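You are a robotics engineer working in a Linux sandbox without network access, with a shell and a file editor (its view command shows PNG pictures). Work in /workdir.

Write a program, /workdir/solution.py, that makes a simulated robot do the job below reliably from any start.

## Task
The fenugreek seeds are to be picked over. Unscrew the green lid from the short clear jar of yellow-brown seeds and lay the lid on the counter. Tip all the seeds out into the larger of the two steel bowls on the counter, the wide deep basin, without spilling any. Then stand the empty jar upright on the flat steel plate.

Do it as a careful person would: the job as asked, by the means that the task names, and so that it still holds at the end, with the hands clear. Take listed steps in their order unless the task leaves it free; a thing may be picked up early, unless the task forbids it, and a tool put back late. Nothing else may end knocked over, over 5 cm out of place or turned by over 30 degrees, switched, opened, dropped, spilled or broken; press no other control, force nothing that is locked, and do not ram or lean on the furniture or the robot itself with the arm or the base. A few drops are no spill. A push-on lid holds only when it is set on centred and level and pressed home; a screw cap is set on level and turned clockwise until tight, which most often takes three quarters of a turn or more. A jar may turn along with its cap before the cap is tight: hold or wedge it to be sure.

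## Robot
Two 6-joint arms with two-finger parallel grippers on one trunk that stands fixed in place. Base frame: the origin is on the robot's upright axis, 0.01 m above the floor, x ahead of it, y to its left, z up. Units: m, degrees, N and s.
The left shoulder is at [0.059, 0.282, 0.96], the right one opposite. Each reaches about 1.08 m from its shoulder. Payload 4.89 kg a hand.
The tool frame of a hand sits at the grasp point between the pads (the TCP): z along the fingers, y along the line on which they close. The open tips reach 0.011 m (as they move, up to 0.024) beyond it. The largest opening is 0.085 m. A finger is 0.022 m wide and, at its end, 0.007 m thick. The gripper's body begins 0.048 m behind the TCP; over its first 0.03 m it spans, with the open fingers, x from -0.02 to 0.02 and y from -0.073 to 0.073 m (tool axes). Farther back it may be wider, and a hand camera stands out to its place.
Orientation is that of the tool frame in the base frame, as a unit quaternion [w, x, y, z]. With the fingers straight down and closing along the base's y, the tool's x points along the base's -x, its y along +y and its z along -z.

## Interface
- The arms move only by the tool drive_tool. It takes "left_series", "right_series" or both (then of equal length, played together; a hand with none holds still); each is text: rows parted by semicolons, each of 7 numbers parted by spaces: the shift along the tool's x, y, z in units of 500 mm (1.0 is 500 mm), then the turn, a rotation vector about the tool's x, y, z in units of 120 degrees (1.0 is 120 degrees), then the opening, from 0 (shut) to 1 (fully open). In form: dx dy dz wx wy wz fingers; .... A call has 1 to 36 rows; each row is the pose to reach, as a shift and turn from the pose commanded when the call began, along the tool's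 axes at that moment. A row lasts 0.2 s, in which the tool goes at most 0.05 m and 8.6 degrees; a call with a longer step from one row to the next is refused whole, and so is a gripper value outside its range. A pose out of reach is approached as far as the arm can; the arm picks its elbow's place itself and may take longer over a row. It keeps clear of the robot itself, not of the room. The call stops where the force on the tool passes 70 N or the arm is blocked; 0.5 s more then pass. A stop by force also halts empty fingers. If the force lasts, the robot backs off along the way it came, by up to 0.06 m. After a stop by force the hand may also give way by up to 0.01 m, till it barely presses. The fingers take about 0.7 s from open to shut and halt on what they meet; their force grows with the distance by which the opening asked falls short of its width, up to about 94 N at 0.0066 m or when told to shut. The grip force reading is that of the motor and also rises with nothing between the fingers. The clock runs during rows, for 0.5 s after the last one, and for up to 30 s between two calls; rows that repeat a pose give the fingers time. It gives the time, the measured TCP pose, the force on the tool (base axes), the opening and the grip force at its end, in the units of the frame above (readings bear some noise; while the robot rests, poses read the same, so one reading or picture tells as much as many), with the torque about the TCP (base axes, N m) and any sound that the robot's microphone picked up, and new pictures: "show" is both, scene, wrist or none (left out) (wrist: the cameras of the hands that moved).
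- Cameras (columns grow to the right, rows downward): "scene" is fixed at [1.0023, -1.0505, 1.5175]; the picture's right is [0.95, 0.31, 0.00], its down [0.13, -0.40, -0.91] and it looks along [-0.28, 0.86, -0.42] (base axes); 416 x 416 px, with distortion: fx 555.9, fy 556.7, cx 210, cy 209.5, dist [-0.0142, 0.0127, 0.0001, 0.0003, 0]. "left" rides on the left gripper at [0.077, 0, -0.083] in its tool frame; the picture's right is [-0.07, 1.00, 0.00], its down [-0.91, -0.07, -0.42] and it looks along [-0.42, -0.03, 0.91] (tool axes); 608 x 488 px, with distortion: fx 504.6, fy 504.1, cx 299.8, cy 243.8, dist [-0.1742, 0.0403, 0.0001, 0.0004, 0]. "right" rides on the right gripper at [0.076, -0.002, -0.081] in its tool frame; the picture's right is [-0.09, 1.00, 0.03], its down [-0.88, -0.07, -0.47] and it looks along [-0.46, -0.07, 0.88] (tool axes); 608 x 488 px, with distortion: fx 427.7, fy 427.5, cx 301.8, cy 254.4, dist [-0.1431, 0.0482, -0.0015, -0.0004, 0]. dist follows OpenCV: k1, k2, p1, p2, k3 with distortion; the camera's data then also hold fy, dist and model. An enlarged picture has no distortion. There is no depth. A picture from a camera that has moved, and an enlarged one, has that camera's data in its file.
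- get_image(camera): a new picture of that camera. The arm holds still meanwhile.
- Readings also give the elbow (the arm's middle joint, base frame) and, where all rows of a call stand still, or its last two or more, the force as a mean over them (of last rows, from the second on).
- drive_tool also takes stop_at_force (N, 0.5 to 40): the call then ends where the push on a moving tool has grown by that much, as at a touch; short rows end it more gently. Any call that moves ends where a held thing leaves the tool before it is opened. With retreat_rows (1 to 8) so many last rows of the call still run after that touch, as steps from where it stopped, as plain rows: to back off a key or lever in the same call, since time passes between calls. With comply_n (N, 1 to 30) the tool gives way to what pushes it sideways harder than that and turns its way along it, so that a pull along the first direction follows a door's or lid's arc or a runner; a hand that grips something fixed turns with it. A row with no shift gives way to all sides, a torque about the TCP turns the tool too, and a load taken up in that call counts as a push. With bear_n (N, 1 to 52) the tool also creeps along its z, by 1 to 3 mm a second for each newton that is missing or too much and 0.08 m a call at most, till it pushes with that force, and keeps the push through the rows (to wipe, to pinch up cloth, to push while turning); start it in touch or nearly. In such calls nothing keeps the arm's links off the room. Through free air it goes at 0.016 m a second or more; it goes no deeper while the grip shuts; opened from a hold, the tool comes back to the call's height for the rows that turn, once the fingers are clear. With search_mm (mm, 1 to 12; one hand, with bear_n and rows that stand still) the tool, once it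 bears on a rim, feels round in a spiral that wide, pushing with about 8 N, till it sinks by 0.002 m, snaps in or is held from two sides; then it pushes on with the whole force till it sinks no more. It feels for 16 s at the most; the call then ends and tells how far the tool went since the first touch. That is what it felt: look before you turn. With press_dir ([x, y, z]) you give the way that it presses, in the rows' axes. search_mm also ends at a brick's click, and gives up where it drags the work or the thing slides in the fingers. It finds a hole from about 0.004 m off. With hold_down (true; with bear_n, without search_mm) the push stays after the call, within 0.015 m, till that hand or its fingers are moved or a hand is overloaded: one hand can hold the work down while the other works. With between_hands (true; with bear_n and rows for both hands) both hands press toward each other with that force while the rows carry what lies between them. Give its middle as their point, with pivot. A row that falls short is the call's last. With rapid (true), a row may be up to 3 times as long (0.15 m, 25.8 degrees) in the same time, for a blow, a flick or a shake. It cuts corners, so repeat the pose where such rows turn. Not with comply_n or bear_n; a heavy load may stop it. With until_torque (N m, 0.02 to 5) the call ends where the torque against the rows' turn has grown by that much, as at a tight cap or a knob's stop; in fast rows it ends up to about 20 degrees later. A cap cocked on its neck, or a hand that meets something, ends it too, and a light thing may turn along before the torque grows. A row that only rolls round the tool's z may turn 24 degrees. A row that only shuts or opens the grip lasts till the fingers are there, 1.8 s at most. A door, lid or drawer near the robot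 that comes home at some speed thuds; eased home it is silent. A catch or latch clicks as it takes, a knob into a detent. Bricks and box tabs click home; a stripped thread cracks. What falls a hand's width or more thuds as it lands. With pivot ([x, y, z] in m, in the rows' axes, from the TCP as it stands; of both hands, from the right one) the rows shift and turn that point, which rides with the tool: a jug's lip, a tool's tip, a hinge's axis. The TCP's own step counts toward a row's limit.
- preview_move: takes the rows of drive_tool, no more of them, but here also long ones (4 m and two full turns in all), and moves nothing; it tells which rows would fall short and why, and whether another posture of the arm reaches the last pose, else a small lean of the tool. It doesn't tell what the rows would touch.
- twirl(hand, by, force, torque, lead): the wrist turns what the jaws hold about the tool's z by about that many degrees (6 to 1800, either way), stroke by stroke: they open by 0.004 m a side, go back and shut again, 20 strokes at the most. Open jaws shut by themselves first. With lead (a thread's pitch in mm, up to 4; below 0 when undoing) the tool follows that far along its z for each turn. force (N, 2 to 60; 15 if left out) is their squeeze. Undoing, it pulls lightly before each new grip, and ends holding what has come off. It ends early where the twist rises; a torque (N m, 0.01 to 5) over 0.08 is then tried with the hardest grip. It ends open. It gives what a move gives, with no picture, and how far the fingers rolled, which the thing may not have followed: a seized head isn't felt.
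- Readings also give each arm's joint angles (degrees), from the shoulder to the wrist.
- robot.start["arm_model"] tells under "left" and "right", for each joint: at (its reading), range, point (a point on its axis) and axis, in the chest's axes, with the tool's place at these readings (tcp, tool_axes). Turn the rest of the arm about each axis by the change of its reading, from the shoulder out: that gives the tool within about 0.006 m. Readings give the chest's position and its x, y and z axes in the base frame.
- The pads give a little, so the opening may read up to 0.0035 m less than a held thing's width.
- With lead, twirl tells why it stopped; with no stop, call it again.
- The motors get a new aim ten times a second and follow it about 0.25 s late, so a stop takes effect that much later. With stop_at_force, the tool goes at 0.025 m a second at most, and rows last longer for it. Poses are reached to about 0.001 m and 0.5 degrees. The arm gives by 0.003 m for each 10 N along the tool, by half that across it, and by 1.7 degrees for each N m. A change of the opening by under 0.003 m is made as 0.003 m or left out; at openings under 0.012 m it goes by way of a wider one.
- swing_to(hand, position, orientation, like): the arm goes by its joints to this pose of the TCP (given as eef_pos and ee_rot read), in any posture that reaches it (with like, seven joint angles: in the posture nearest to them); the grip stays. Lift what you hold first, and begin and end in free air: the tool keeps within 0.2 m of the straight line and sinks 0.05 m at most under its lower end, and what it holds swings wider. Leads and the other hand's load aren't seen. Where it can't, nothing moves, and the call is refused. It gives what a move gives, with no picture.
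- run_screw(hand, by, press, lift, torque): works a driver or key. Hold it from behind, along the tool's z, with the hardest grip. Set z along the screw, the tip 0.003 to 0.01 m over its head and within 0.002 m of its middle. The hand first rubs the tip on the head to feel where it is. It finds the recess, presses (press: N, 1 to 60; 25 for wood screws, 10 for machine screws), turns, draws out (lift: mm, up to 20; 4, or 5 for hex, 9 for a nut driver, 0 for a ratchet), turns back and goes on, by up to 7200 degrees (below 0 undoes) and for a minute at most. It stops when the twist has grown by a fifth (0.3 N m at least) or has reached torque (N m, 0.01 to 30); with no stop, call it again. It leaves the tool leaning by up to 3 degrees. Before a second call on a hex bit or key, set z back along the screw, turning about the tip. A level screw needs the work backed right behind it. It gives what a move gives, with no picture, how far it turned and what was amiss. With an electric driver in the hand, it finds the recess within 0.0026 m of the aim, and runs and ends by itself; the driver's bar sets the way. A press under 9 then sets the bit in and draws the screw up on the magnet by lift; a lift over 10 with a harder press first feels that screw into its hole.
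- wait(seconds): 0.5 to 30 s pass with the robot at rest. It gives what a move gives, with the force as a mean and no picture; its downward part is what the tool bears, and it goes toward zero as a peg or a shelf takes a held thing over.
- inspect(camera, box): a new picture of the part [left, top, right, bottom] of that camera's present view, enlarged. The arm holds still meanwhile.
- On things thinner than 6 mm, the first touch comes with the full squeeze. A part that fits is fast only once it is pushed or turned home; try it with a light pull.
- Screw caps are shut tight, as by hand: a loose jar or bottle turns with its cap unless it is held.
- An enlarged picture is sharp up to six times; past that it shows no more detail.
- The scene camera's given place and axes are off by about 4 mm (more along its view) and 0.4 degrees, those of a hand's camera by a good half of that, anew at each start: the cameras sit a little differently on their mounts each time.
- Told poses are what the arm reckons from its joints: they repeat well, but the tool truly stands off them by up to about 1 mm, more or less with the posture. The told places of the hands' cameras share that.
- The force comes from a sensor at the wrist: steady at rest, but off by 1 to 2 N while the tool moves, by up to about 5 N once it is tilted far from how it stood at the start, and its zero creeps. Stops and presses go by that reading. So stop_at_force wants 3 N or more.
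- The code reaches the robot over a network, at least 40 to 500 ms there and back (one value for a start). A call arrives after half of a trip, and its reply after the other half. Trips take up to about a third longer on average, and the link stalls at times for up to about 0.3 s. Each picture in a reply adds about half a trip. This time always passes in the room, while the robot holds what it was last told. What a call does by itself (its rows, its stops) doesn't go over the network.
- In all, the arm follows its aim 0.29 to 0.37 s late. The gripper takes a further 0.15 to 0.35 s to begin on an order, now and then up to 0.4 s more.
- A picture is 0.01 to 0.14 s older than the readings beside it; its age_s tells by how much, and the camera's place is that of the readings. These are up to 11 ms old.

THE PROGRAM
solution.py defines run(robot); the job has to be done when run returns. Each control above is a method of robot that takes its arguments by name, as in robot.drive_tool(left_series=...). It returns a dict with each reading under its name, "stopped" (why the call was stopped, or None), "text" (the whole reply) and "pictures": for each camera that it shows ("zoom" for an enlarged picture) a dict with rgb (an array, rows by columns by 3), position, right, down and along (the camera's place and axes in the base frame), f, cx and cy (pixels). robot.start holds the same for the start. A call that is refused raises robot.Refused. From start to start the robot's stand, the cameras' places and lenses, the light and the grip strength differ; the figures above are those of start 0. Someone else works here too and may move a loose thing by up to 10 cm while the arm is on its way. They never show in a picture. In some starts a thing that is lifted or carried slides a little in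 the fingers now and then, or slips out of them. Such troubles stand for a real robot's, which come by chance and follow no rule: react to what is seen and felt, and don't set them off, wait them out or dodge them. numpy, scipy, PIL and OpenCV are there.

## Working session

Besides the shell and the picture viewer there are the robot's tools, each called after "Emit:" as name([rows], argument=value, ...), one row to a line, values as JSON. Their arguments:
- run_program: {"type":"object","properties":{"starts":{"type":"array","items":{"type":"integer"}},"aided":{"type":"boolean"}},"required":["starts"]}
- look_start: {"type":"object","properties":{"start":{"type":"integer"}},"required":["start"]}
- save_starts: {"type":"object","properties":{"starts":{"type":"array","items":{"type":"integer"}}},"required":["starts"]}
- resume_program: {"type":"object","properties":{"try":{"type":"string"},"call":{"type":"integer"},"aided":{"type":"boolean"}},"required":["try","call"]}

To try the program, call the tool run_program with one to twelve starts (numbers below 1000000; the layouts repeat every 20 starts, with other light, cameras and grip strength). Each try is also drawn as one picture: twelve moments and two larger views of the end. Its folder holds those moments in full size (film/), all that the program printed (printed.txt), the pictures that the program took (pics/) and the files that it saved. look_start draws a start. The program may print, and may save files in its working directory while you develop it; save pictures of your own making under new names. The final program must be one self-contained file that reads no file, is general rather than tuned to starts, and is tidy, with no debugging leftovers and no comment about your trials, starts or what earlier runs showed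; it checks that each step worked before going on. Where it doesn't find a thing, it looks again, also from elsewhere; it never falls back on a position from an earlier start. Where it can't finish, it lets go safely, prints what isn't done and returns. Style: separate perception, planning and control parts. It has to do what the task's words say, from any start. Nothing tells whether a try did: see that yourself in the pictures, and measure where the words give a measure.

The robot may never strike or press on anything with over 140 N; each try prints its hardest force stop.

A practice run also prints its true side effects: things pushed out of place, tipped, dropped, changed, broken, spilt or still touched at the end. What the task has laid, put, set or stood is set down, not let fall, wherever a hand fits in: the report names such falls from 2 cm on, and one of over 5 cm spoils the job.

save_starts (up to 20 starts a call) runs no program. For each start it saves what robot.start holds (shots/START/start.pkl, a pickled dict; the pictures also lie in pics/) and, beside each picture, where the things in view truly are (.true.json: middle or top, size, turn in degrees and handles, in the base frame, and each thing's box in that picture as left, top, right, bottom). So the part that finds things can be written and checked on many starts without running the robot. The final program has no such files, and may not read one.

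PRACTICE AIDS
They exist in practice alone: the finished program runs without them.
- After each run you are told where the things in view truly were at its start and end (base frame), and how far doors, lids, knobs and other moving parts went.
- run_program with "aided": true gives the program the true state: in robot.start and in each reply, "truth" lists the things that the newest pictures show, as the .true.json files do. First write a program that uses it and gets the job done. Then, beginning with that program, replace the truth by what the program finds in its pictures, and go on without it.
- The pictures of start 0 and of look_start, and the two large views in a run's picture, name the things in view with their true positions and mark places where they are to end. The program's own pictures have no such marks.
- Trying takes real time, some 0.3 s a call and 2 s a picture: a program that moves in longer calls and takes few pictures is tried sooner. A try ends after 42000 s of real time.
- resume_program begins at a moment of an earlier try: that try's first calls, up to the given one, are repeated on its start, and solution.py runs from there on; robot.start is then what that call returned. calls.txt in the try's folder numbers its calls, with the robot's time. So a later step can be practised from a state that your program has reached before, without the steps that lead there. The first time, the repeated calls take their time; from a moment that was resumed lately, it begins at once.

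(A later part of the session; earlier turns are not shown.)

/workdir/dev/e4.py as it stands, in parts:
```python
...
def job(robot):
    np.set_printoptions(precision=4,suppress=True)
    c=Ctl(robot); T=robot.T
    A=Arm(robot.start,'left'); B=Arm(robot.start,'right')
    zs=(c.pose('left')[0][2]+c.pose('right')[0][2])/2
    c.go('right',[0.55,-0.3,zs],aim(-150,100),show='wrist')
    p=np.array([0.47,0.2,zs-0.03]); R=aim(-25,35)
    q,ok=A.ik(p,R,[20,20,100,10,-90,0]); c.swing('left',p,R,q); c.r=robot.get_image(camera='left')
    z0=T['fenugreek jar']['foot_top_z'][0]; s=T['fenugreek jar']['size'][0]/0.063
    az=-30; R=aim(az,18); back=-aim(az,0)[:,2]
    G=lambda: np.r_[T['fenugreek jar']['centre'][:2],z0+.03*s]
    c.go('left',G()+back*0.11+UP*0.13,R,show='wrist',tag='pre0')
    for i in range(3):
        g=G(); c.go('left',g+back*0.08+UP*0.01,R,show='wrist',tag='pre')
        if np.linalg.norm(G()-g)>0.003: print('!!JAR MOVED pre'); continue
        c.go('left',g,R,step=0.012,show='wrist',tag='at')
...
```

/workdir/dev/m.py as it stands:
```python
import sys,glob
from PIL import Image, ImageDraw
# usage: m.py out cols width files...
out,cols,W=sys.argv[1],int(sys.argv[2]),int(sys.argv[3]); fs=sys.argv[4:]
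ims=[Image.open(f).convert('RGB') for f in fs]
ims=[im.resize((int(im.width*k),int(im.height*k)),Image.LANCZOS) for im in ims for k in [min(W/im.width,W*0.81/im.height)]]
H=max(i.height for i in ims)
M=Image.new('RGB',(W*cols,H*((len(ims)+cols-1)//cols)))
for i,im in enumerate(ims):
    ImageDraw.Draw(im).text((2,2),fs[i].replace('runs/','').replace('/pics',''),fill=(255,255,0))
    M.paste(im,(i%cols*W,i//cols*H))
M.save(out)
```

Emit:
run_program(starts=[1,2,3,4,5,6,7,8,9,10,11,16], aided=true)

```text
start 1: the program crashed; ended at 7 s after 3 calls; force stops 0; side effects: none; picture: runs/005_start1/film.png
truly, at the start (base frame, m): fenugreek jar middle [0.683, 0.078, 0.885], turned -93.0 degrees; steel basin middle [0.701, -0.136, 0.888], turned -93.0 degrees; steel plate middle [0.948, -0.061, 0.86], turned -93.0 degrees; jar lid middle [0.683, 0.078, 0.915], turned -93.0 degrees
truly, at the end (base frame, m): fenugreek jar middle [0.683, 0.078, 0.885], turned -93.0 degrees; steel basin middle [0.701, -0.136, 0.888], turned -93.0 degrees; steel plate middle [0.948, -0.061, 0.86], turned -93.0 degrees; jar lid middle [0.683, 0.078, 0.915], turned -93.0 degrees
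1  2.1 r [0.55, -0.3002, 1.2609] F [-0.1, 0.3, -0.7] w 0.0853 lid [-238.  259.  396.] 0
2 swing 6.3 l [0.4701, 0.2001, 1.2299] F [1.0, 0.9, 1.8] w 0.0853 jar [-142.   20.  398.] 0
Traceback (most recent call last):
  File "solution.py", line 114, in run
    try: job(robot)
         ~~~^^^^^^^
  File "solution.py", line 128, in job
    c.go('left',G()+back*0.11+UP*0.13,R,show='wrist',tag='pre0')
    ~~~~^^^^^^^^^^^^^^^^^^^^^^^^^^^^^^^^^^^^^^^^^^^^^^^^^^^^^^^^
  File "solution.py", line 81, in go
    return s.path(h, [(np.array(p, float), s.pose(h)[1] if R is None else R)], **kw)
           ~~~~~~^^^^^^^^^^^^^^^^^^^^^^^^^^^^^^^^^^^^^^^^^^^^^^^^^^^^^^^^^^^^^^^^^^^
  File "solution.py", line 63, in path
    p, R = s.pose(h); rows = []
           ~~~~~~^^^
  File "solution.py", line 57, in pose
    return np.array(s.r[h + '_eef_pos']), from_quat(s.r[h + '_ee_rot'])
                    ~~~^^^^^^^^^^^^^^^^
KeyError: 'left_eef_pos'

start 2: the program crashed; ended at 6 s after 3 calls; force stops 0; side effects: none; picture: runs/005_start2/film.png
truly, at the start (base frame, m): fenugreek jar middle [0.623, 0.147, 0.949], turned -85.0 degrees; steel basin middle [0.672, -0.076, 0.953], turned -85.0 degrees; steel plate middle [0.921, 0.037, 0.922], turned -85.0 degrees; jar lid middle [0.623, 0.147, 0.981], turned -85.0 degrees
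truly, at the end (base frame, m): fenugreek jar middle [0.623, 0.147, 0.949], turned -85.0 degrees; steel basin middle [0.672, -0.076, 0.953], turned -85.0 degrees; steel plate middle [0.921, 0.037, 0.922], turned -85.0 degrees; jar lid middle [0.623, 0.147, 0.981], turned -85.0 degrees
1  1.7 r [0.5497, -0.3, 1.2874] F [0.3, -0.5, 0.5] w 0.0853 lid [-231.  349.  352.] 0
2 swing 5.8 l [0.4696, 0.2001, 1.2568] F [0.8, -0.7, -0.5] w 0.0853 jar [-160.  -19.  308.] 0
Traceback (most recent call last):
  File "solution.py", line 114, in run
    try: job(robot)
         ~~~^^^^^^^
  File "solution.py", line 128, in job
    c.go('left',G()+back*0.11+UP*0.13,R,show='wrist',tag='pre0')
    ~~~~^^^^^^^^^^^^^^^^^^^^^^^^^^^^^^^^^^^^^^^^^^^^^^^^^^^^^^^^
  File "solution.py", line 81, in go
    return s.path(h, [(np.array(p, float), s.pose(h)[1] if R is None else R)], **kw)
           ~~~~~~^^^^^^^^^^^^^^^^^^^^^^^^^^^^^^^^^^^^^^^^^^^^^^^^^^^^^^^^^^^^^^^^^^^
  File "solution.py", line 63, in path
    p, R = s.pose(h); rows = []
           ~~~~~~^^^
  File "solution.py", line 57, in pose
    return np.array(s.r[h + '_eef_pos']), from_quat(s.r[h + '_ee_rot'])
                    ~~~^^^^^^^^^^^^^^^^
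KeyError: 'left_eef_pos'

start 3: the program crashed; ended at 6 s after 3 calls; force stops 0; side effects: none; picture: runs/005_start3/film.png
truly, at the start (base frame, m): fenugreek jar middle [0.729, 0.035, 0.842], turned -96.0 degrees; steel basin middle [0.736, -0.171, 0.845], turned -96.0 degrees; steel plate middle [0.975, -0.111, 0.818], turned -96.0 degrees
truly, at the end (base frame, m): fenugreek jar middle [0.729, 0.035, 0.842], turned -96.0 degrees; steel basin middle [0.736, -0.171, 0.845], turned -96.0 degrees; steel plate middle [0.975, -0.111, 0.818], turned -96.0 degrees; jar lid middle [0.729, 0.035, 0.871], turned -96.0 degrees
1  1.6 r [0.5503, -0.2993, 1.1933] F [-0.1, -0.1, 0.4] w 0.0853
2 swing 5.8 l [0.47, 0.2001, 1.1633] F [-2.7, 0.3, -1.3] w 0.0853 jar [-88.  40. 434.] 0
Traceback (most recent call last):
  File "solution.py", line 114, in run
    try: job(robot)
         ~~~^^^^^^^
  File "solution.py", line 128, in job
    c.go('left',G()+back*0.11+UP*0.13,R,show='wrist',tag='pre0')
    ~~~~^^^^^^^^^^^^^^^^^^^^^^^^^^^^^^^^^^^^^^^^^^^^^^^^^^^^^^^^
  File "solution.py", line 81, in go
    return s.path(h, [(np.array(p, float), s.pose(h)[1] if R is None else R)], **kw)
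           ~~~~~~^^^^^^^^^^^^^^^^^^^^^^^^^^^^^^^^^^^^^^^^^^^^^^^^^^^^^^^^^^^^^^^^^^^
  File "solution.py", line 63, in path
    p, R = s.pose(h); rows = []
           ~~~~~~^^^
  File "solution.py", line 57, in pose
    return np.array(s.r[h + '_eef_pos']), from_quat(s.r[h + '_ee_rot'])
                    ~~~^^^^^^^^^^^^^^^^
KeyError: 'left_eef_pos'

start 4: the program crashed; ended at 6 s after 3 calls; force stops 0; side effects: none; picture: runs/005_start4/film.png
truly, at the start (base frame, m): fenugreek jar middle [0.676, 0.099, 0.881], turned -91.0 degrees; steel basin middle [0.7, -0.113, 0.884], turned -91.0 degrees; steel plate middle [0.942, -0.032, 0.856], turned -91.0 degrees; jar lid middle [0.676, 0.099, 0.911], turned -91.0 degrees
truly, at the end (base frame, m): fenugreek jar middle [0.676, 0.099, 0.881], turned -91.0 degrees; steel basin middle [0.7, -0.113, 0.884], turned -91.0 degrees; steel plate middle [0.942, -0.032, 0.856], turned -91.0 degrees; jar lid middle [0.676, 0.099, 0.911], turned -91.0 degrees
1  1.6 r [0.5503, -0.3008, 1.2234] F [0.3, 0.2, -0.6] w 0.0853 lid [-251.  282.  362.] 0
2 swing 5.6 l [0.4701, 0.2008, 1.1932] F [1.1, 1.6, -2.0] w 0.0853 jar [-124.    5.  367.] 0
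Traceback (most recent call last):
  File "solution.py", line 114, in run
    try: job(robot)
         ~~~^^^^^^^
  File "solution.py", line 128, in job
    c.go('left',G()+back*0.11+UP*0.13,R,show='wrist',tag='pre0')
    ~~~~^^^^^^^^^^^^^^^^^^^^^^^^^^^^^^^^^^^^^^^^^^^^^^^^^^^^^^^^
  File "solution.py", line 81, in go
    return s.path(h, [(np.array(p, float), s.pose(h)[1] if R is None else R)], **kw)
           ~~~~~~^^^^^^^^^^^^^^^^^^^^^^^^^^^^^^^^^^^^^^^^^^^^^^^^^^^^^^^^^^^^^^^^^^^
  File "solution.py", line 63, in path
    p, R = s.pose(h); rows = []
           ~~~~~~^^^
  File "solution.py", line 57, in pose
    return np.array(s.r[h + '_eef_pos']), from_quat(s.r[h + '_ee_rot'])
                    ~~~^^^^^^^^^^^^^^^^
KeyError: 'left_eef_pos'

start 5: the program crashed; ended at 7 s after 3 calls; force stops 0; side effects: none; picture: runs/005_start5/film.png
truly, at the start (base frame, m): fenugreek jar middle [0.696, 0.164, 0.99], turned -85.0 degrees; steel basin middle [0.748, -0.07, 0.993], turned -85.0 degrees; steel plate middle [1.009, 0.05, 0.961], turned -85.0 degrees
truly, at the end (base frame, m): fenugreek jar middle [0.696, 0.164, 0.99], turned -85.0 degrees; steel basin middle [0.748, -0.07, 0.993], turned -85.0 degrees; steel plate middle [1.009, 0.05, 0.961], turned -85.0 degrees; jar lid middle [0.696, 0.164, 1.023], turned -85.0 degrees
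1  2.3 r [0.5502, -0.3004, 1.332] F [-0.4, -0.9, -0.4] w 0.0853
2 swing 6.7 l [0.4694, 0.2002, 1.3017] F [-2.1, 1.2, -1.0] w 0.0853 jar [-128.  -64.  360.] 0
Traceback (most recent call last):
  File "solution.py", line 114, in run
    try: job(robot)
         ~~~^^^^^^^
  File "solution.py", line 128, in job
    c.go('left',G()+back*0.11+UP*0.13,R,show='wrist',tag='pre0')
    ~~~~^^^^^^^^^^^^^^^^^^^^^^^^^^^^^^^^^^^^^^^^^^^^^^^^^^^^^^^^
  File "solution.py", line 81, in go
    return s.path(h, [(np.array(p, float), s.pose(h)[1] if R is None else R)], **kw)
           ~~~~~~^^^^^^^^^^^^^^^^^^^^^^^^^^^^^^^^^^^^^^^^^^^^^^^^^^^^^^^^^^^^^^^^^^^
  File "solution.py", line 63, in path
    p, R = s.pose(h); rows = []
           ~~~~~~^^^
  File "solution.py", line 57, in pose
    return np.array(s.r[h + '_eef_pos']), from_quat(s.r[h + '_ee_rot'])
                    ~~~^^^^^^^^^^^^^^^^
KeyError: 'left_eef_pos'

start 6: the program crashed; ended at 6 s after 3 calls; force stops 0; side effects: none; picture: runs/005_start6/film.png
truly, at the start (base frame, m): fenugreek jar middle [0.703, 0.03, 0.989], turned -95.0 degrees; steel basin middle [0.714, -0.21, 0.993], turned -95.0 degrees; steel plate middle [0.991, -0.137, 0.961], turned -95.0 degrees; jar lid middle [0.703, 0.03, 1.023], turned -95.0 degrees
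truly, at the end (base frame, m): fenugreek jar middle [0.703, 0.03, 0.989], turned -95.0 degrees; steel basin middle [0.714, -0.21, 0.993], turned -95.0 degrees; steel plate middle [0.991, -0.137, 0.961], turned -95.0 degrees; jar lid middle [0.703, 0.03, 1.023], turned -95.0 degrees
1  1.6 r [0.5502, -0.2996, 1.2963] F [-0.3, 0.4, 0.0] w 0.0851 lid [-246.  206.  322.] 0
2 swing 5.9 l [0.4696, 0.2002, 1.2659] F [-1.0, 1.1, 0.6] w 0.0851 jar [-64.  55. 391.] 0
Traceback (most recent call last):
  File "solution.py", line 114, in run
    try: job(robot)
         ~~~^^^^^^^
  File "solution.py", line 128, in job
    c.go('left',G()+back*0.11+UP*0.13,R,show='wrist',tag='pre0')
    ~~~~^^^^^^^^^^^^^^^^^^^^^^^^^^^^^^^^^^^^^^^^^^^^^^^^^^^^^^^^
  File "solution.py", line 81, in go
    return s.path(h, [(np.array(p, float), s.pose(h)[1] if R is None else R)], **kw)
           ~~~~~~^^^^^^^^^^^^^^^^^^^^^^^^^^^^^^^^^^^^^^^^^^^^^^^^^^^^^^^^^^^^^^^^^^^
  File "solution.py", line 63, in path
    p, R = s.pose(h); rows = []
           ~~~~~~^^^
  File "solution.py", line 57, in pose
    return np.array(s.r[h + '_eef_pos']), from_quat(s.r[h + '_ee_rot'])
                    ~~~^^^^^^^^^^^^^^^^
KeyError: 'left_eef_pos'

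start 7: the program crashed; ended at 7 s after 3 calls; force stops 0; side effects: none; picture: runs/005_start7/film.png
truly, at the start (base frame, m): fenugreek jar middle [0.648, 0.169, 0.898], turned -86.0 degrees; steel basin middle [0.693, -0.043, 0.902], turned -86.0 degrees; steel plate middle [0.93, 0.062, 0.873], turned -86.0 degrees; jar lid middle [0.648, 0.169, 0.929], turned -86.0 degrees
truly, at the end (base frame, m): fenugreek jar middle [0.648, 0.169, 0.898], turned -86.0 degrees; steel basin middle [0.693, -0.043, 0.902], turned -86.0 degrees; steel plate middle [0.93, 0.062, 0.873], turned -86.0 degrees; jar lid middle [0.648, 0.169, 0.929], turned -86.0 degrees
1  2.2 r [0.5501, -0.3001, 1.2448] F [0.1, -0.1, 0.0] w 0.0851 lid [-260.  356.  368.] 0
2 swing 6.4 l [0.4695, 0.2, 1.2141] F [-1.0, -2.6, 0.6] w 0.0851 jar [-160.  -47.  324.] 0
Traceback (most recent call last):
  File "solution.py", line 114, in run
    try: job(robot)
         ~~~^^^^^^^
  File "solution.py", line 128, in job
    c.go('left',G()+back*0.11+UP*0.13,R,show='wrist',tag='pre0')
    ~~~~^^^^^^^^^^^^^^^^^^^^^^^^^^^^^^^^^^^^^^^^^^^^^^^^^^^^^^^^
  File "solution.py", line 81, in go
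    return s.path(h, [(np.array(p, float), s.pose(h)[1] if R is None else R)], **kw)
           ~~~~~~^^^^^^^^^^^^^^^^^^^^^^^^^^^^^^^^^^^^^^^^^^^^^^^^^^^^^^^^^^^^^^^^^^^
  File "solution.py", line 63, in path
    p, R = s.pose(h); rows = []
           ~~~~~~^^^
  File "solution.py", line 57, in pose
    return np.array(s.r[h + '_eef_pos']), from_quat(s.r[h + '_ee_rot'])
                    ~~~^^^^^^^^^^^^^^^^
KeyError: 'left_eef_pos'

start 8: the program crashed; ended at 7 s after 3 calls; force stops 0; side effects: none; picture: runs/005_start8/film.png
truly, at the start (base frame, m): fenugreek jar middle [0.703, 0.117, 0.848], turned -88.0 degrees; steel basin middle [0.74, -0.087, 0.851], turned -88.0 degrees; steel plate middle [0.97, 0.007, 0.823], turned -88.0 degrees
truly, at the end (base frame, m): fenugreek jar middle [0.703, 0.117, 0.848], turned -88.0 degrees; steel basin middle [0.74, -0.087, 0.851], turned -88.0 degrees; steel plate middle [0.97, 0.007, 0.823], turned -88.0 degrees; jar lid middle [0.703, 0.117, 0.877], turned -88.0 degrees
1  2.1 r [0.5501, -0.3005, 1.2223] F [0.1, 0.4, 0.6] w 0.0853
2 swing 6.4 l [0.4697, 0.2007, 1.1918] F [0.2, 1.5, 0.6] w 0.0853 jar [-139.  -24.  400.] 0
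Traceback (most recent call last):
  File "solution.py", line 114, in run
    try: job(robot)
         ~~~^^^^^^^
  File "solution.py", line 128, in job
    c.go('left',G()+back*0.11+UP*0.13,R,show='wrist',tag='pre0')
    ~~~~^^^^^^^^^^^^^^^^^^^^^^^^^^^^^^^^^^^^^^^^^^^^^^^^^^^^^^^^
  File "solution.py", line 81, in go
    return s.path(h, [(np.array(p, float), s.pose(h)[1] if R is None else R)], **kw)
           ~~~~~~^^^^^^^^^^^^^^^^^^^^^^^^^^^^^^^^^^^^^^^^^^^^^^^^^^^^^^^^^^^^^^^^^^^
  File "solution.py", line 63, in path
    p, R = s.pose(h); rows = []
           ~~~~~~^^^
  File "solution.py", line 57, in pose
    return np.array(s.r[h + '_eef_pos']), from_quat(s.r[h + '_ee_rot'])
                    ~~~^^^^^^^^^^^^^^^^
KeyError: 'left_eef_pos'

start 9: the program crashed; ended at 7 s after 3 calls; force stops 0; side effects: none; picture: runs/005_start9/film.png
truly, at the start (base frame, m): fenugreek jar middle [0.646, 0.086, 0.954], turned -88.0 degrees; steel basin middle [0.685, -0.14, 0.958], turned -88.0 degrees; steel plate middle [0.941, -0.038, 0.927], turned -88.0 degrees; jar lid middle [0.646, 0.086, 0.986], turned -88.0 degrees
truly, at the end (base frame, m): fenugreek jar middle [0.646, 0.086, 0.954], turned -88.0 degrees; steel basin middle [0.685, -0.14, 0.958], turned -88.0 degrees; steel plate middle [0.941, -0.038, 0.927], turned -88.0 degrees; jar lid middle [0.646, 0.086, 0.986], turned -88.0 degrees
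1  2.2 r [0.5503, -0.3001, 1.2488] F [-0.6, 0.2, 0.3] w 0.0852 lid [-225.  286.  308.] 0
2 swing 6.5 l [0.4701, 0.1998, 1.2187] F [1.8, 0.7, 0.9] w 0.0852 jar [-97.  29. 322.] 0
Traceback (most recent call last):
  File "solution.py", line 114, in run
    try: job(robot)
         ~~~^^^^^^^
  File "solution.py", line 128, in job
    c.go('left',G()+back*0.11+UP*0.13,R,show='wrist',tag='pre0')
    ~~~~^^^^^^^^^^^^^^^^^^^^^^^^^^^^^^^^^^^^^^^^^^^^^^^^^^^^^^^^
  File "solution.py", line 81, in go
    return s.path(h, [(np.array(p, float), s.pose(h)[1] if R is None else R)], **kw)
           ~~~~~~^^^^^^^^^^^^^^^^^^^^^^^^^^^^^^^^^^^^^^^^^^^^^^^^^^^^^^^^^^^^^^^^^^^
  File "solution.py", line 63, in path
    p, R = s.pose(h); rows = []
           ~~~~~~^^^
  File "solution.py", line 57, in pose
    return np.array(s.r[h + '_eef_pos']), from_quat(s.r[h + '_ee_rot'])
                    ~~~^^^^^^^^^^^^^^^^
KeyError: 'left_eef_pos'

start 10: the program crashed; ended at 7 s after 3 calls; force stops 0; side effects: none; picture: runs/005_start10/film.png
truly, at the start (base frame, m): fenugreek jar middle [0.675, -0.012, 0.955], turned -96.0 degrees; steel basin middle [0.681, -0.243, 0.958], turned -96.0 degrees; steel plate middle [0.95, -0.178, 0.927], turned -96.0 degrees; jar lid middle [0.675, -0.012, 0.987], turned -96.0 degrees
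truly, at the end (base frame, m): fenugreek jar middle [0.675, -0.012, 0.955], turned -96.0 degrees; steel basin middle [0.681, -0.243, 0.958], turned -96.0 degrees; steel plate middle [0.95, -0.178, 0.927], turned -96.0 degrees; jar lid middle [0.675, -0.012, 0.987], turned -96.0 degrees
1  2.1 r [0.5501, -0.3003, 1.2978] F [-0.2, 0.1, 0.3] w 0.0853 lid [-197.  185.  349.] 0
2 swing 6.5 l [0.4699, 0.1998, 1.2667] F [0.7, -0.1, 0.1] w 0.0853 jar [-97. 104. 405.] 0
Traceback (most recent call last):
  File "solution.py", line 114, in run
    try: job(robot)
         ~~~^^^^^^^
  File "solution.py", line 128, in job
    c.go('left',G()+back*0.11+UP*0.13,R,show='wrist',tag='pre0')
    ~~~~^^^^^^^^^^^^^^^^^^^^^^^^^^^^^^^^^^^^^^^^^^^^^^^^^^^^^^^^
  File "solution.py", line 81, in go
    return s.path(h, [(np.array(p, float), s.pose(h)[1] if R is None else R)], **kw)
           ~~~~~~^^^^^^^^^^^^^^^^^^^^^^^^^^^^^^^^^^^^^^^^^^^^^^^^^^^^^^^^^^^^^^^^^^^
  File "solution.py", line 63, in path
    p, R = s.pose(h); rows = []
           ~~~~~~^^^
  File "solution.py", line 57, in pose
    return np.array(s.r[h + '_eef_pos']), from_quat(s.r[h + '_ee_rot'])
                    ~~~^^^^^^^^^^^^^^^^
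KeyError: 'left_eef_pos'

start 11: the program crashed; ended at 7 s after 3 calls; force stops 0; side effects: none; picture: runs/005_start11/film.png
truly, at the start (base frame, m): fenugreek jar middle [0.597, 0.207, 0.953], turned -83.0 degrees; steel basin middle [0.655, -0.018, 0.957], turned -83.0 degrees; steel plate middle [0.904, 0.106, 0.926], turned -83.0 degrees; jar lid middle [0.597, 0.207, 0.986], turned -83.0 degrees
truly, at the end (base frame, m): fenugreek jar middle [0.597, 0.207, 0.953], turned -83.0 degrees; steel basin middle [0.655, -0.018, 0.957], turned -83.0 degrees; steel plate middle [0.904, 0.106, 0.926], turned -83.0 degrees; jar lid middle [0.597, 0.207, 0.986], turned -83.0 degrees
1  2.3 r [0.5505, -0.3001, 1.2607] F [-0.5, -0.6, 0.1] w 0.0851 lid [-242.  415.  322.] 0
2 swing 6.8 l [0.47, 0.2001, 1.2303] F [0.6, -1.0, 2.2] w 0.0851 jar [-164.  -60.  250.] 0
Traceback (most recent call last):
  File "solution.py", line 114, in run
    try: job(robot)
         ~~~^^^^^^^
  File "solution.py", line 128, in job
    c.go('left',G()+back*0.11+UP*0.13,R,show='wrist',tag='pre0')
    ~~~~^^^^^^^^^^^^^^^^^^^^^^^^^^^^^^^^^^^^^^^^^^^^^^^^^^^^^^^^
  File "solution.py", line 81, in go
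    return s.path(h, [(np.array(p, float), s.pose(h)[1] if R is None else R)], **kw)
           ~~~~~~^^^^^^^^^^^^^^^^^^^^^^^^^^^^^^^^^^^^^^^^^^^^^^^^^^^^^^^^^^^^^^^^^^^
  File "solution.py", line 63, in path
    p, R = s.pose(h); rows = []
           ~~~~~~^^^
  File "solution.py", line 57, in pose
    return np.array(s.r[h + '_eef_pos']), from_quat(s.r[h + '_ee_rot'])
                    ~~~^^^^^^^^^^^^^^^^
KeyError: 'left_eef_pos'

start 16: the program crashed; ended at 6 s after 3 calls; force stops 0; side effects: none; picture: runs/005_start16/film.png
truly, at the start (base frame, m): fenugreek jar middle [0.711, 0.189, 0.851], turned -86.0 degrees; steel basin middle [0.753, -0.015, 0.854], turned -86.0 degrees; steel plate middle [0.98, 0.085, 0.827], turned -86.0 degrees; jar lid middle [0.711, 0.189, 0.88], turned -86.0 degrees
truly, at the end (base frame, m): fenugreek jar middle [0.711, 0.189, 0.851], turned -86.0 degrees; steel basin middle [0.753, -0.015, 0.854], turned -86.0 degrees; steel plate middle [0.98, 0.085, 0.827], turned -86.0 degrees; jar lid middle [0.711, 0.189, 0.88], turned -86.0 degrees
1  1.9 r [0.5503, -0.3004, 1.2321] F [-0.5, -0.4, 0.8] w 0.0851 lid [-316.  344.  414.] 0
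2 swing 6.0 l [0.47, 0.1998, 1.202] F [0.7, -0.3, -0.4] w 0.0851 jar [-160.  -93.  384.] 0
Traceback (most recent call last):
  File "solution.py", line 114, in run
    try: job(robot)
         ~~~^^^^^^^
  File "solution.py", line 128, in job
    c.go('left',G()+back*0.11+UP*0.13,R,show='wrist',tag='pre0')
    ~~~~^^^^^^^^^^^^^^^^^^^^^^^^^^^^^^^^^^^^^^^^^^^^^^^^^^^^^^^^
  File "solution.py", line 81, in go
    return s.path(h, [(np.array(p, float), s.pose(h)[1] if R is None else R)], **kw)
           ~~~~~~^^^^^^^^^^^^^^^^^^^^^^^^^^^^^^^^^^^^^^^^^^^^^^^^^^^^^^^^^^^^^^^^^^^
  File "solution.py", line 63, in path
    p, R = s.pose(h); rows = []
           ~~~~~~^^^
  File "solution.py", line 57, in pose
    return np.array(s.r[h + '_eef_pos']), from_quat(s.r[h + '_ee_rot'])
                    ~~~^^^^^^^^^^^^^^^^
KeyError: 'left_eef_pos'
```

```bash
cd /workdir; python3 - <<'E'
s=open('dev/e4.py').read()
s=s.replace("c.r=robot.get_image","robot.get_image")
s=s.replace("""    try: job(robot)
    finally: pickle.dump(robot.log,open('log.pkl','wb'))
    print('.\\n'*1300)
""","""    import contextlib,traceback
    with open('log.txt','w') as f, contextlib.redirect_stdout(f):
        try: job(robot)
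        except Exception: print('!!'+traceback.format_exc()[-400:].replace('\\n','|'))
    pickle.dump(robot.log,open('log.pkl','wb'))
    print(''.join(l for l in open('log.txt') if l.startswith('!!')))
""")
open('dev/e4.py','w').write(s)
E
cat dev/lib0.py dev/e4.py > solution.py; python3 dev/m.py dev/a.png 6 320 $(for s in 1 3 5 6 9 10 11 16 7; do ls runs/005_start$s/pics/00[13]_*.png; done)
```

```text
(no output)
```

View /workdir/dev/a.png

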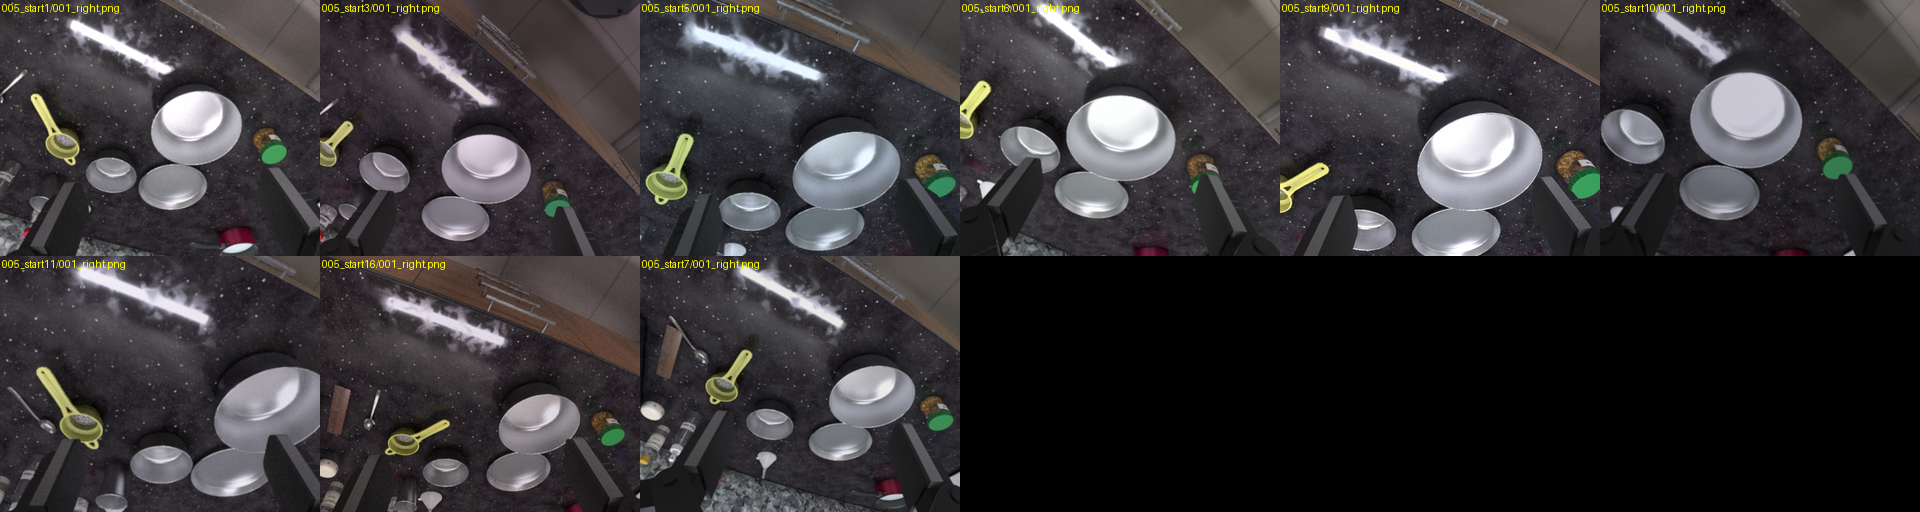

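Emit:
run_program(starts=[5], aided=true)

```text
start 5: the program ran to its end; ended at 117 s after 52 calls; force stops 0; side effects: none; picture: runs/006_start5/film.png
truly, at the start (base frame, m): fenugreek jar middle [0.696, 0.164, 0.99], turned -85.0 degrees; steel basin middle [0.748, -0.07, 0.993], turned -85.0 degrees; steel plate middle [1.009, 0.05, 0.961], turned -85.0 degrees
truly, at the end (base frame, m): fenugreek jar middle [0.977, 0.063, 0.994], turned -79.0 degrees; steel basin middle [0.748, -0.07, 0.993], turned -85.0 degrees; steel plate middle [1.009, 0.05, 0.961], turned -85.0 degrees; jar lid middle [0.739, -0.318, 0.959], turned 111.0 degrees; strainer middle [0.931, -0.389, 0.972], turned 176.0 degrees; steel bowl middle [0.971, -0.193, 0.979], turned -74.0 degrees
truly, parts that move: top drawer unit drawer slides from 0 (shut) to 513 (open) mm: 0 at the start, 0 to 0 on the way, 0 at the end
```

```bash
cd /workdir; cat runs/006_start5/log.txt | cut -c1-150
```

```text
1  2.2 r [0.5505, -0.3001, 1.3323] F [-1.0, 0.4, -0.3] w 0.0853
2 swing 6.6 l [0.4698, 0.2004, 1.3016] F [-2.7, 1.2, -1.1] w 0.0853 jar [-128.  -63.  359.] 0
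4 pre0 9.2 l [0.601, 0.2186, 1.1154] F [-3.5, 2.1, -0.8] w 0.0853 jar [-86.  -0. 143.] 0
5 pre 11.0 l [0.626, 0.2039, 0.9943] F [-3.5, 2.0, -1.0] w 0.0853 jar [20. -0. 78.] 0
6 at 13.5 l [0.6961, 0.1647, 0.9843] F [-3.6, 2.6, -1.0] w 0.0853 jar [ 5.  1. -2.] 0
7 grip 15.5 l [0.6966, 0.1646, 0.9844] F [-3.8, 2.8, 0.2] w 0.0667 jar [ 6.  0. -1.] 0
shift [-0.0368 -0.0338  0.    ]
8 shift 17.9 l [0.6593, 0.1303, 0.9903] F [-3.6, 1.8, -1.9] w 0.0667 jar [ 5. -0. -1.] 1
9 touch 19.9 l [0.6597, 0.13, 0.9849] F [-3.2, 2.1, 0.4] w 0.0667 jar [ 5.  1. -1.] 1 stopped in row 5 (left hand): the force on the tool changed by a
10  22.8 r [0.6586, 0.01, 1.1618] F [-0.3, -0.1, 0.8] w 0.0853 lid [-115.  -33.  139.] 1
11  24.6 r [0.6597, 0.1303, 1.0915] F [-0.5, 0.3, -0.2] w 0.0853 lid [ 0.  0. 69.] 1
12 onlid 26.9 r [0.6601, 0.1304, 1.0394] F [-0.1, -0.4, -0.1] w 0.0853 lid [ 0.  0. 16.] 1
13 grip 29.0 r [0.6599, 0.1302, 1.0398] F [-0.2, -0.2, 2.6] w 0.0687 lid [ 0.  0. 17.] 1
14 turn 31.4 r [0.6598, 0.1296, 1.0407] F [-1.1, -1.3, 3.2] w 0.0687 lid [ 0. -0. 17.] 0
15 grip 33.2 r [0.6594, 0.1296, 1.0408] F [-1.1, -0.1, 0.3] w 0.0803 lid [ 1. -0. 17.] 1
16 back 35.2 r [0.6607, 0.1308, 1.04] F [-0.1, 0.1, 0.3] w 0.0803 lid [ 1.  1. 16.] 1
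17 grip 37.1 r [0.6602, 0.1307, 1.0404] F [-2.0, -0.7, 1.0] w 0.0679 lid [ 1.  0. 16.] 1
18 turn 39.4 r [0.6597, 0.1296, 1.0416] F [-7.2, 2.8, -2.3] w 0.0684 lid [ 0. -0. 16.] 0
19 grip 41.7 r [0.6592, 0.1293, 1.0414] F [-0.4, 0.3, -0.3] w 0.08 lid [ 1. -1. 16.] 1
20 back 43.6 r [0.6604, 0.1306, 1.0409] F [-0.5, 0.3, -0.4] w 0.08 lid [ 1.  1. 16.] 0
21 grip 45.3 r [0.6599, 0.1304, 1.0415] F [-2.2, -1.4, 1.8] w 0.0687 lid [ 0.  0. 16.] 0
22 turn 47.8 r [0.6602, 0.1299, 1.0428] F [-1.7, -1.2, 3.0] w 0.0687 lid [ 1.  0. 16.] 1
23 pull 49.0 r [0.6603, 0.1298, 1.0487] F [-0.8, -0.4, -0.5] w 0.0687 lid [ 1.  0. 16.] 1
   L [0.6591, 0.1298, 0.9849] [-3.4, 2.2, -1.3]
24 lift 50.7 r [0.6605, 0.1302, 1.0679] F [0.3, 0.0, -0.8] w 0.0687 lid [ 0.  0. 16.] 1
25 lift 52.3 r [0.6603, 0.1298, 1.0983] F [-0.4, 0.4, -1.0] w 0.0687 lid [ 1.  0. 16.] 1
27 carry 55.5 r [0.7485, -0.0697, 1.1002] F [-0.4, -0.2, -0.3] w 0.0687 lid [ 1. -0. 16.] 1
28 carry 58.4 r [0.7375, -0.3179, 1.0989] F [-0.2, 0.0, -0.8] w 0.0687 lid [ 0. -0. 16.] 1
29 low 60.6 r [0.7383, -0.3177, 0.9859] F [-0.5, -0.2, -0.5] w 0.0687 lid [ 1. -0. 16.] 1
30 touch 63.3 r [0.7384, -0.3177, 0.9757] F [-0.6, 0.1, 0.7] w 0.0687 lid [ 1. -0. 16.] 1 stopped in row 8 (right hand): the force on the tool changed
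31 grip 64.9 r [0.7385, -0.3177, 0.9757] F [-1.1, 0.1, 0.0] w 0.0853 lid [ 0. -0. 17.] 0
32  66.8 r [0.7376, -0.3185, 1.1507] F [-0.5, -0.3, -0.2] w 0.0853 lid [ -0.  -1. 192.] 0
33 watch 69.6 r [0.7276, -0.2699, 1.2213] F [-0.9, -1.0, -2.2] w 0.0853 lid [127. -31. 233.] 0
34 lift 71.4 l [0.6589, 0.1301, 1.0146] F [-3.0, 1.8, -2.1] w 0.0667 jar [ 5. -0. -1.] 0
35 lift 73.5 l [0.6596, 0.1301, 1.1094] F [-3.3, 1.9, -2.1] w 0.0667 jar [ 5. -1. -0.] 0
36 over 76.4 l [0.7743, -0.0382, 1.1039] F [-3.5, 3.1, -2.0] w 0.0667 jar [ 5. -0. -1.] 0
38 90 81.1 l [0.7753, -0.0373, 1.1054] F [-3.5, 2.6, -2.2] w 0.0667 jar [ 5. -0. -1.] 84
39 150 88.9 l [0.7552, -0.0668, 1.1202] F [-2.9, 2.1, -1.9] w 0.0667 jar [ 4.  0. -1.] 136
40 172 92.4 l [0.7406, -0.0696, 1.1403] F [-3.6, 2.6, -1.4] w 0.0667 jar [ 5. -0. -1.] 153
42 up 98.5 l [0.7751, -0.0376, 1.1048] F [-3.6, 2.2, -1.1] w 0.0667 jar [ 5.  0. -1.] 0
short 0.035000000000000295 [ 10.1712  65.2033  16.5399 -26.7807 -76.5518  -4.4594]
44 toplate 101.5 l [0.8485, 0.1201, 1.1046] F [-3.3, 1.9, -1.1] w 0.0667 jar [ 5. -0. -1.] 1
45 toplate 103.8 l [0.9316, 0.0833, 1.035] F [-3.9, 2.4, -0.7] w 0.0667 jar [ 5.  0. -1.] 1
46 overplate 106.0 l [0.9763, 0.0634, 1.0088] F [-3.6, 2.0, -1.0] w 0.0667 jar [ 5.  0. -1.] 0
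48 touch 110.3 l [0.9763, 0.0631, 0.9891] F [-3.7, 2.2, -0.4] w 0.0667 jar [ 5. -0. -1.] 0 stopped in row 13 (left hand): the force on the tool change
 dz [-0.0001  0.0004  0.0043]
49 grip 111.8 l [0.9763, 0.0631, 0.9891] F [-3.7, 2.2, -0.8] w 0.0853 jar [ 5. -0. -1.] 0
50 away 114.0 l [0.9043, 0.0961, 1.0147] F [-2.7, 2.4, -1.7] w 0.0853 jar [ 5.  0. 82.] 0
51 away 115.9 l [0.8492, 0.1206, 1.1352] F [-3.1, 2.9, -2.0] w 0.0853 jar [-90.   0. 177.] 0
```

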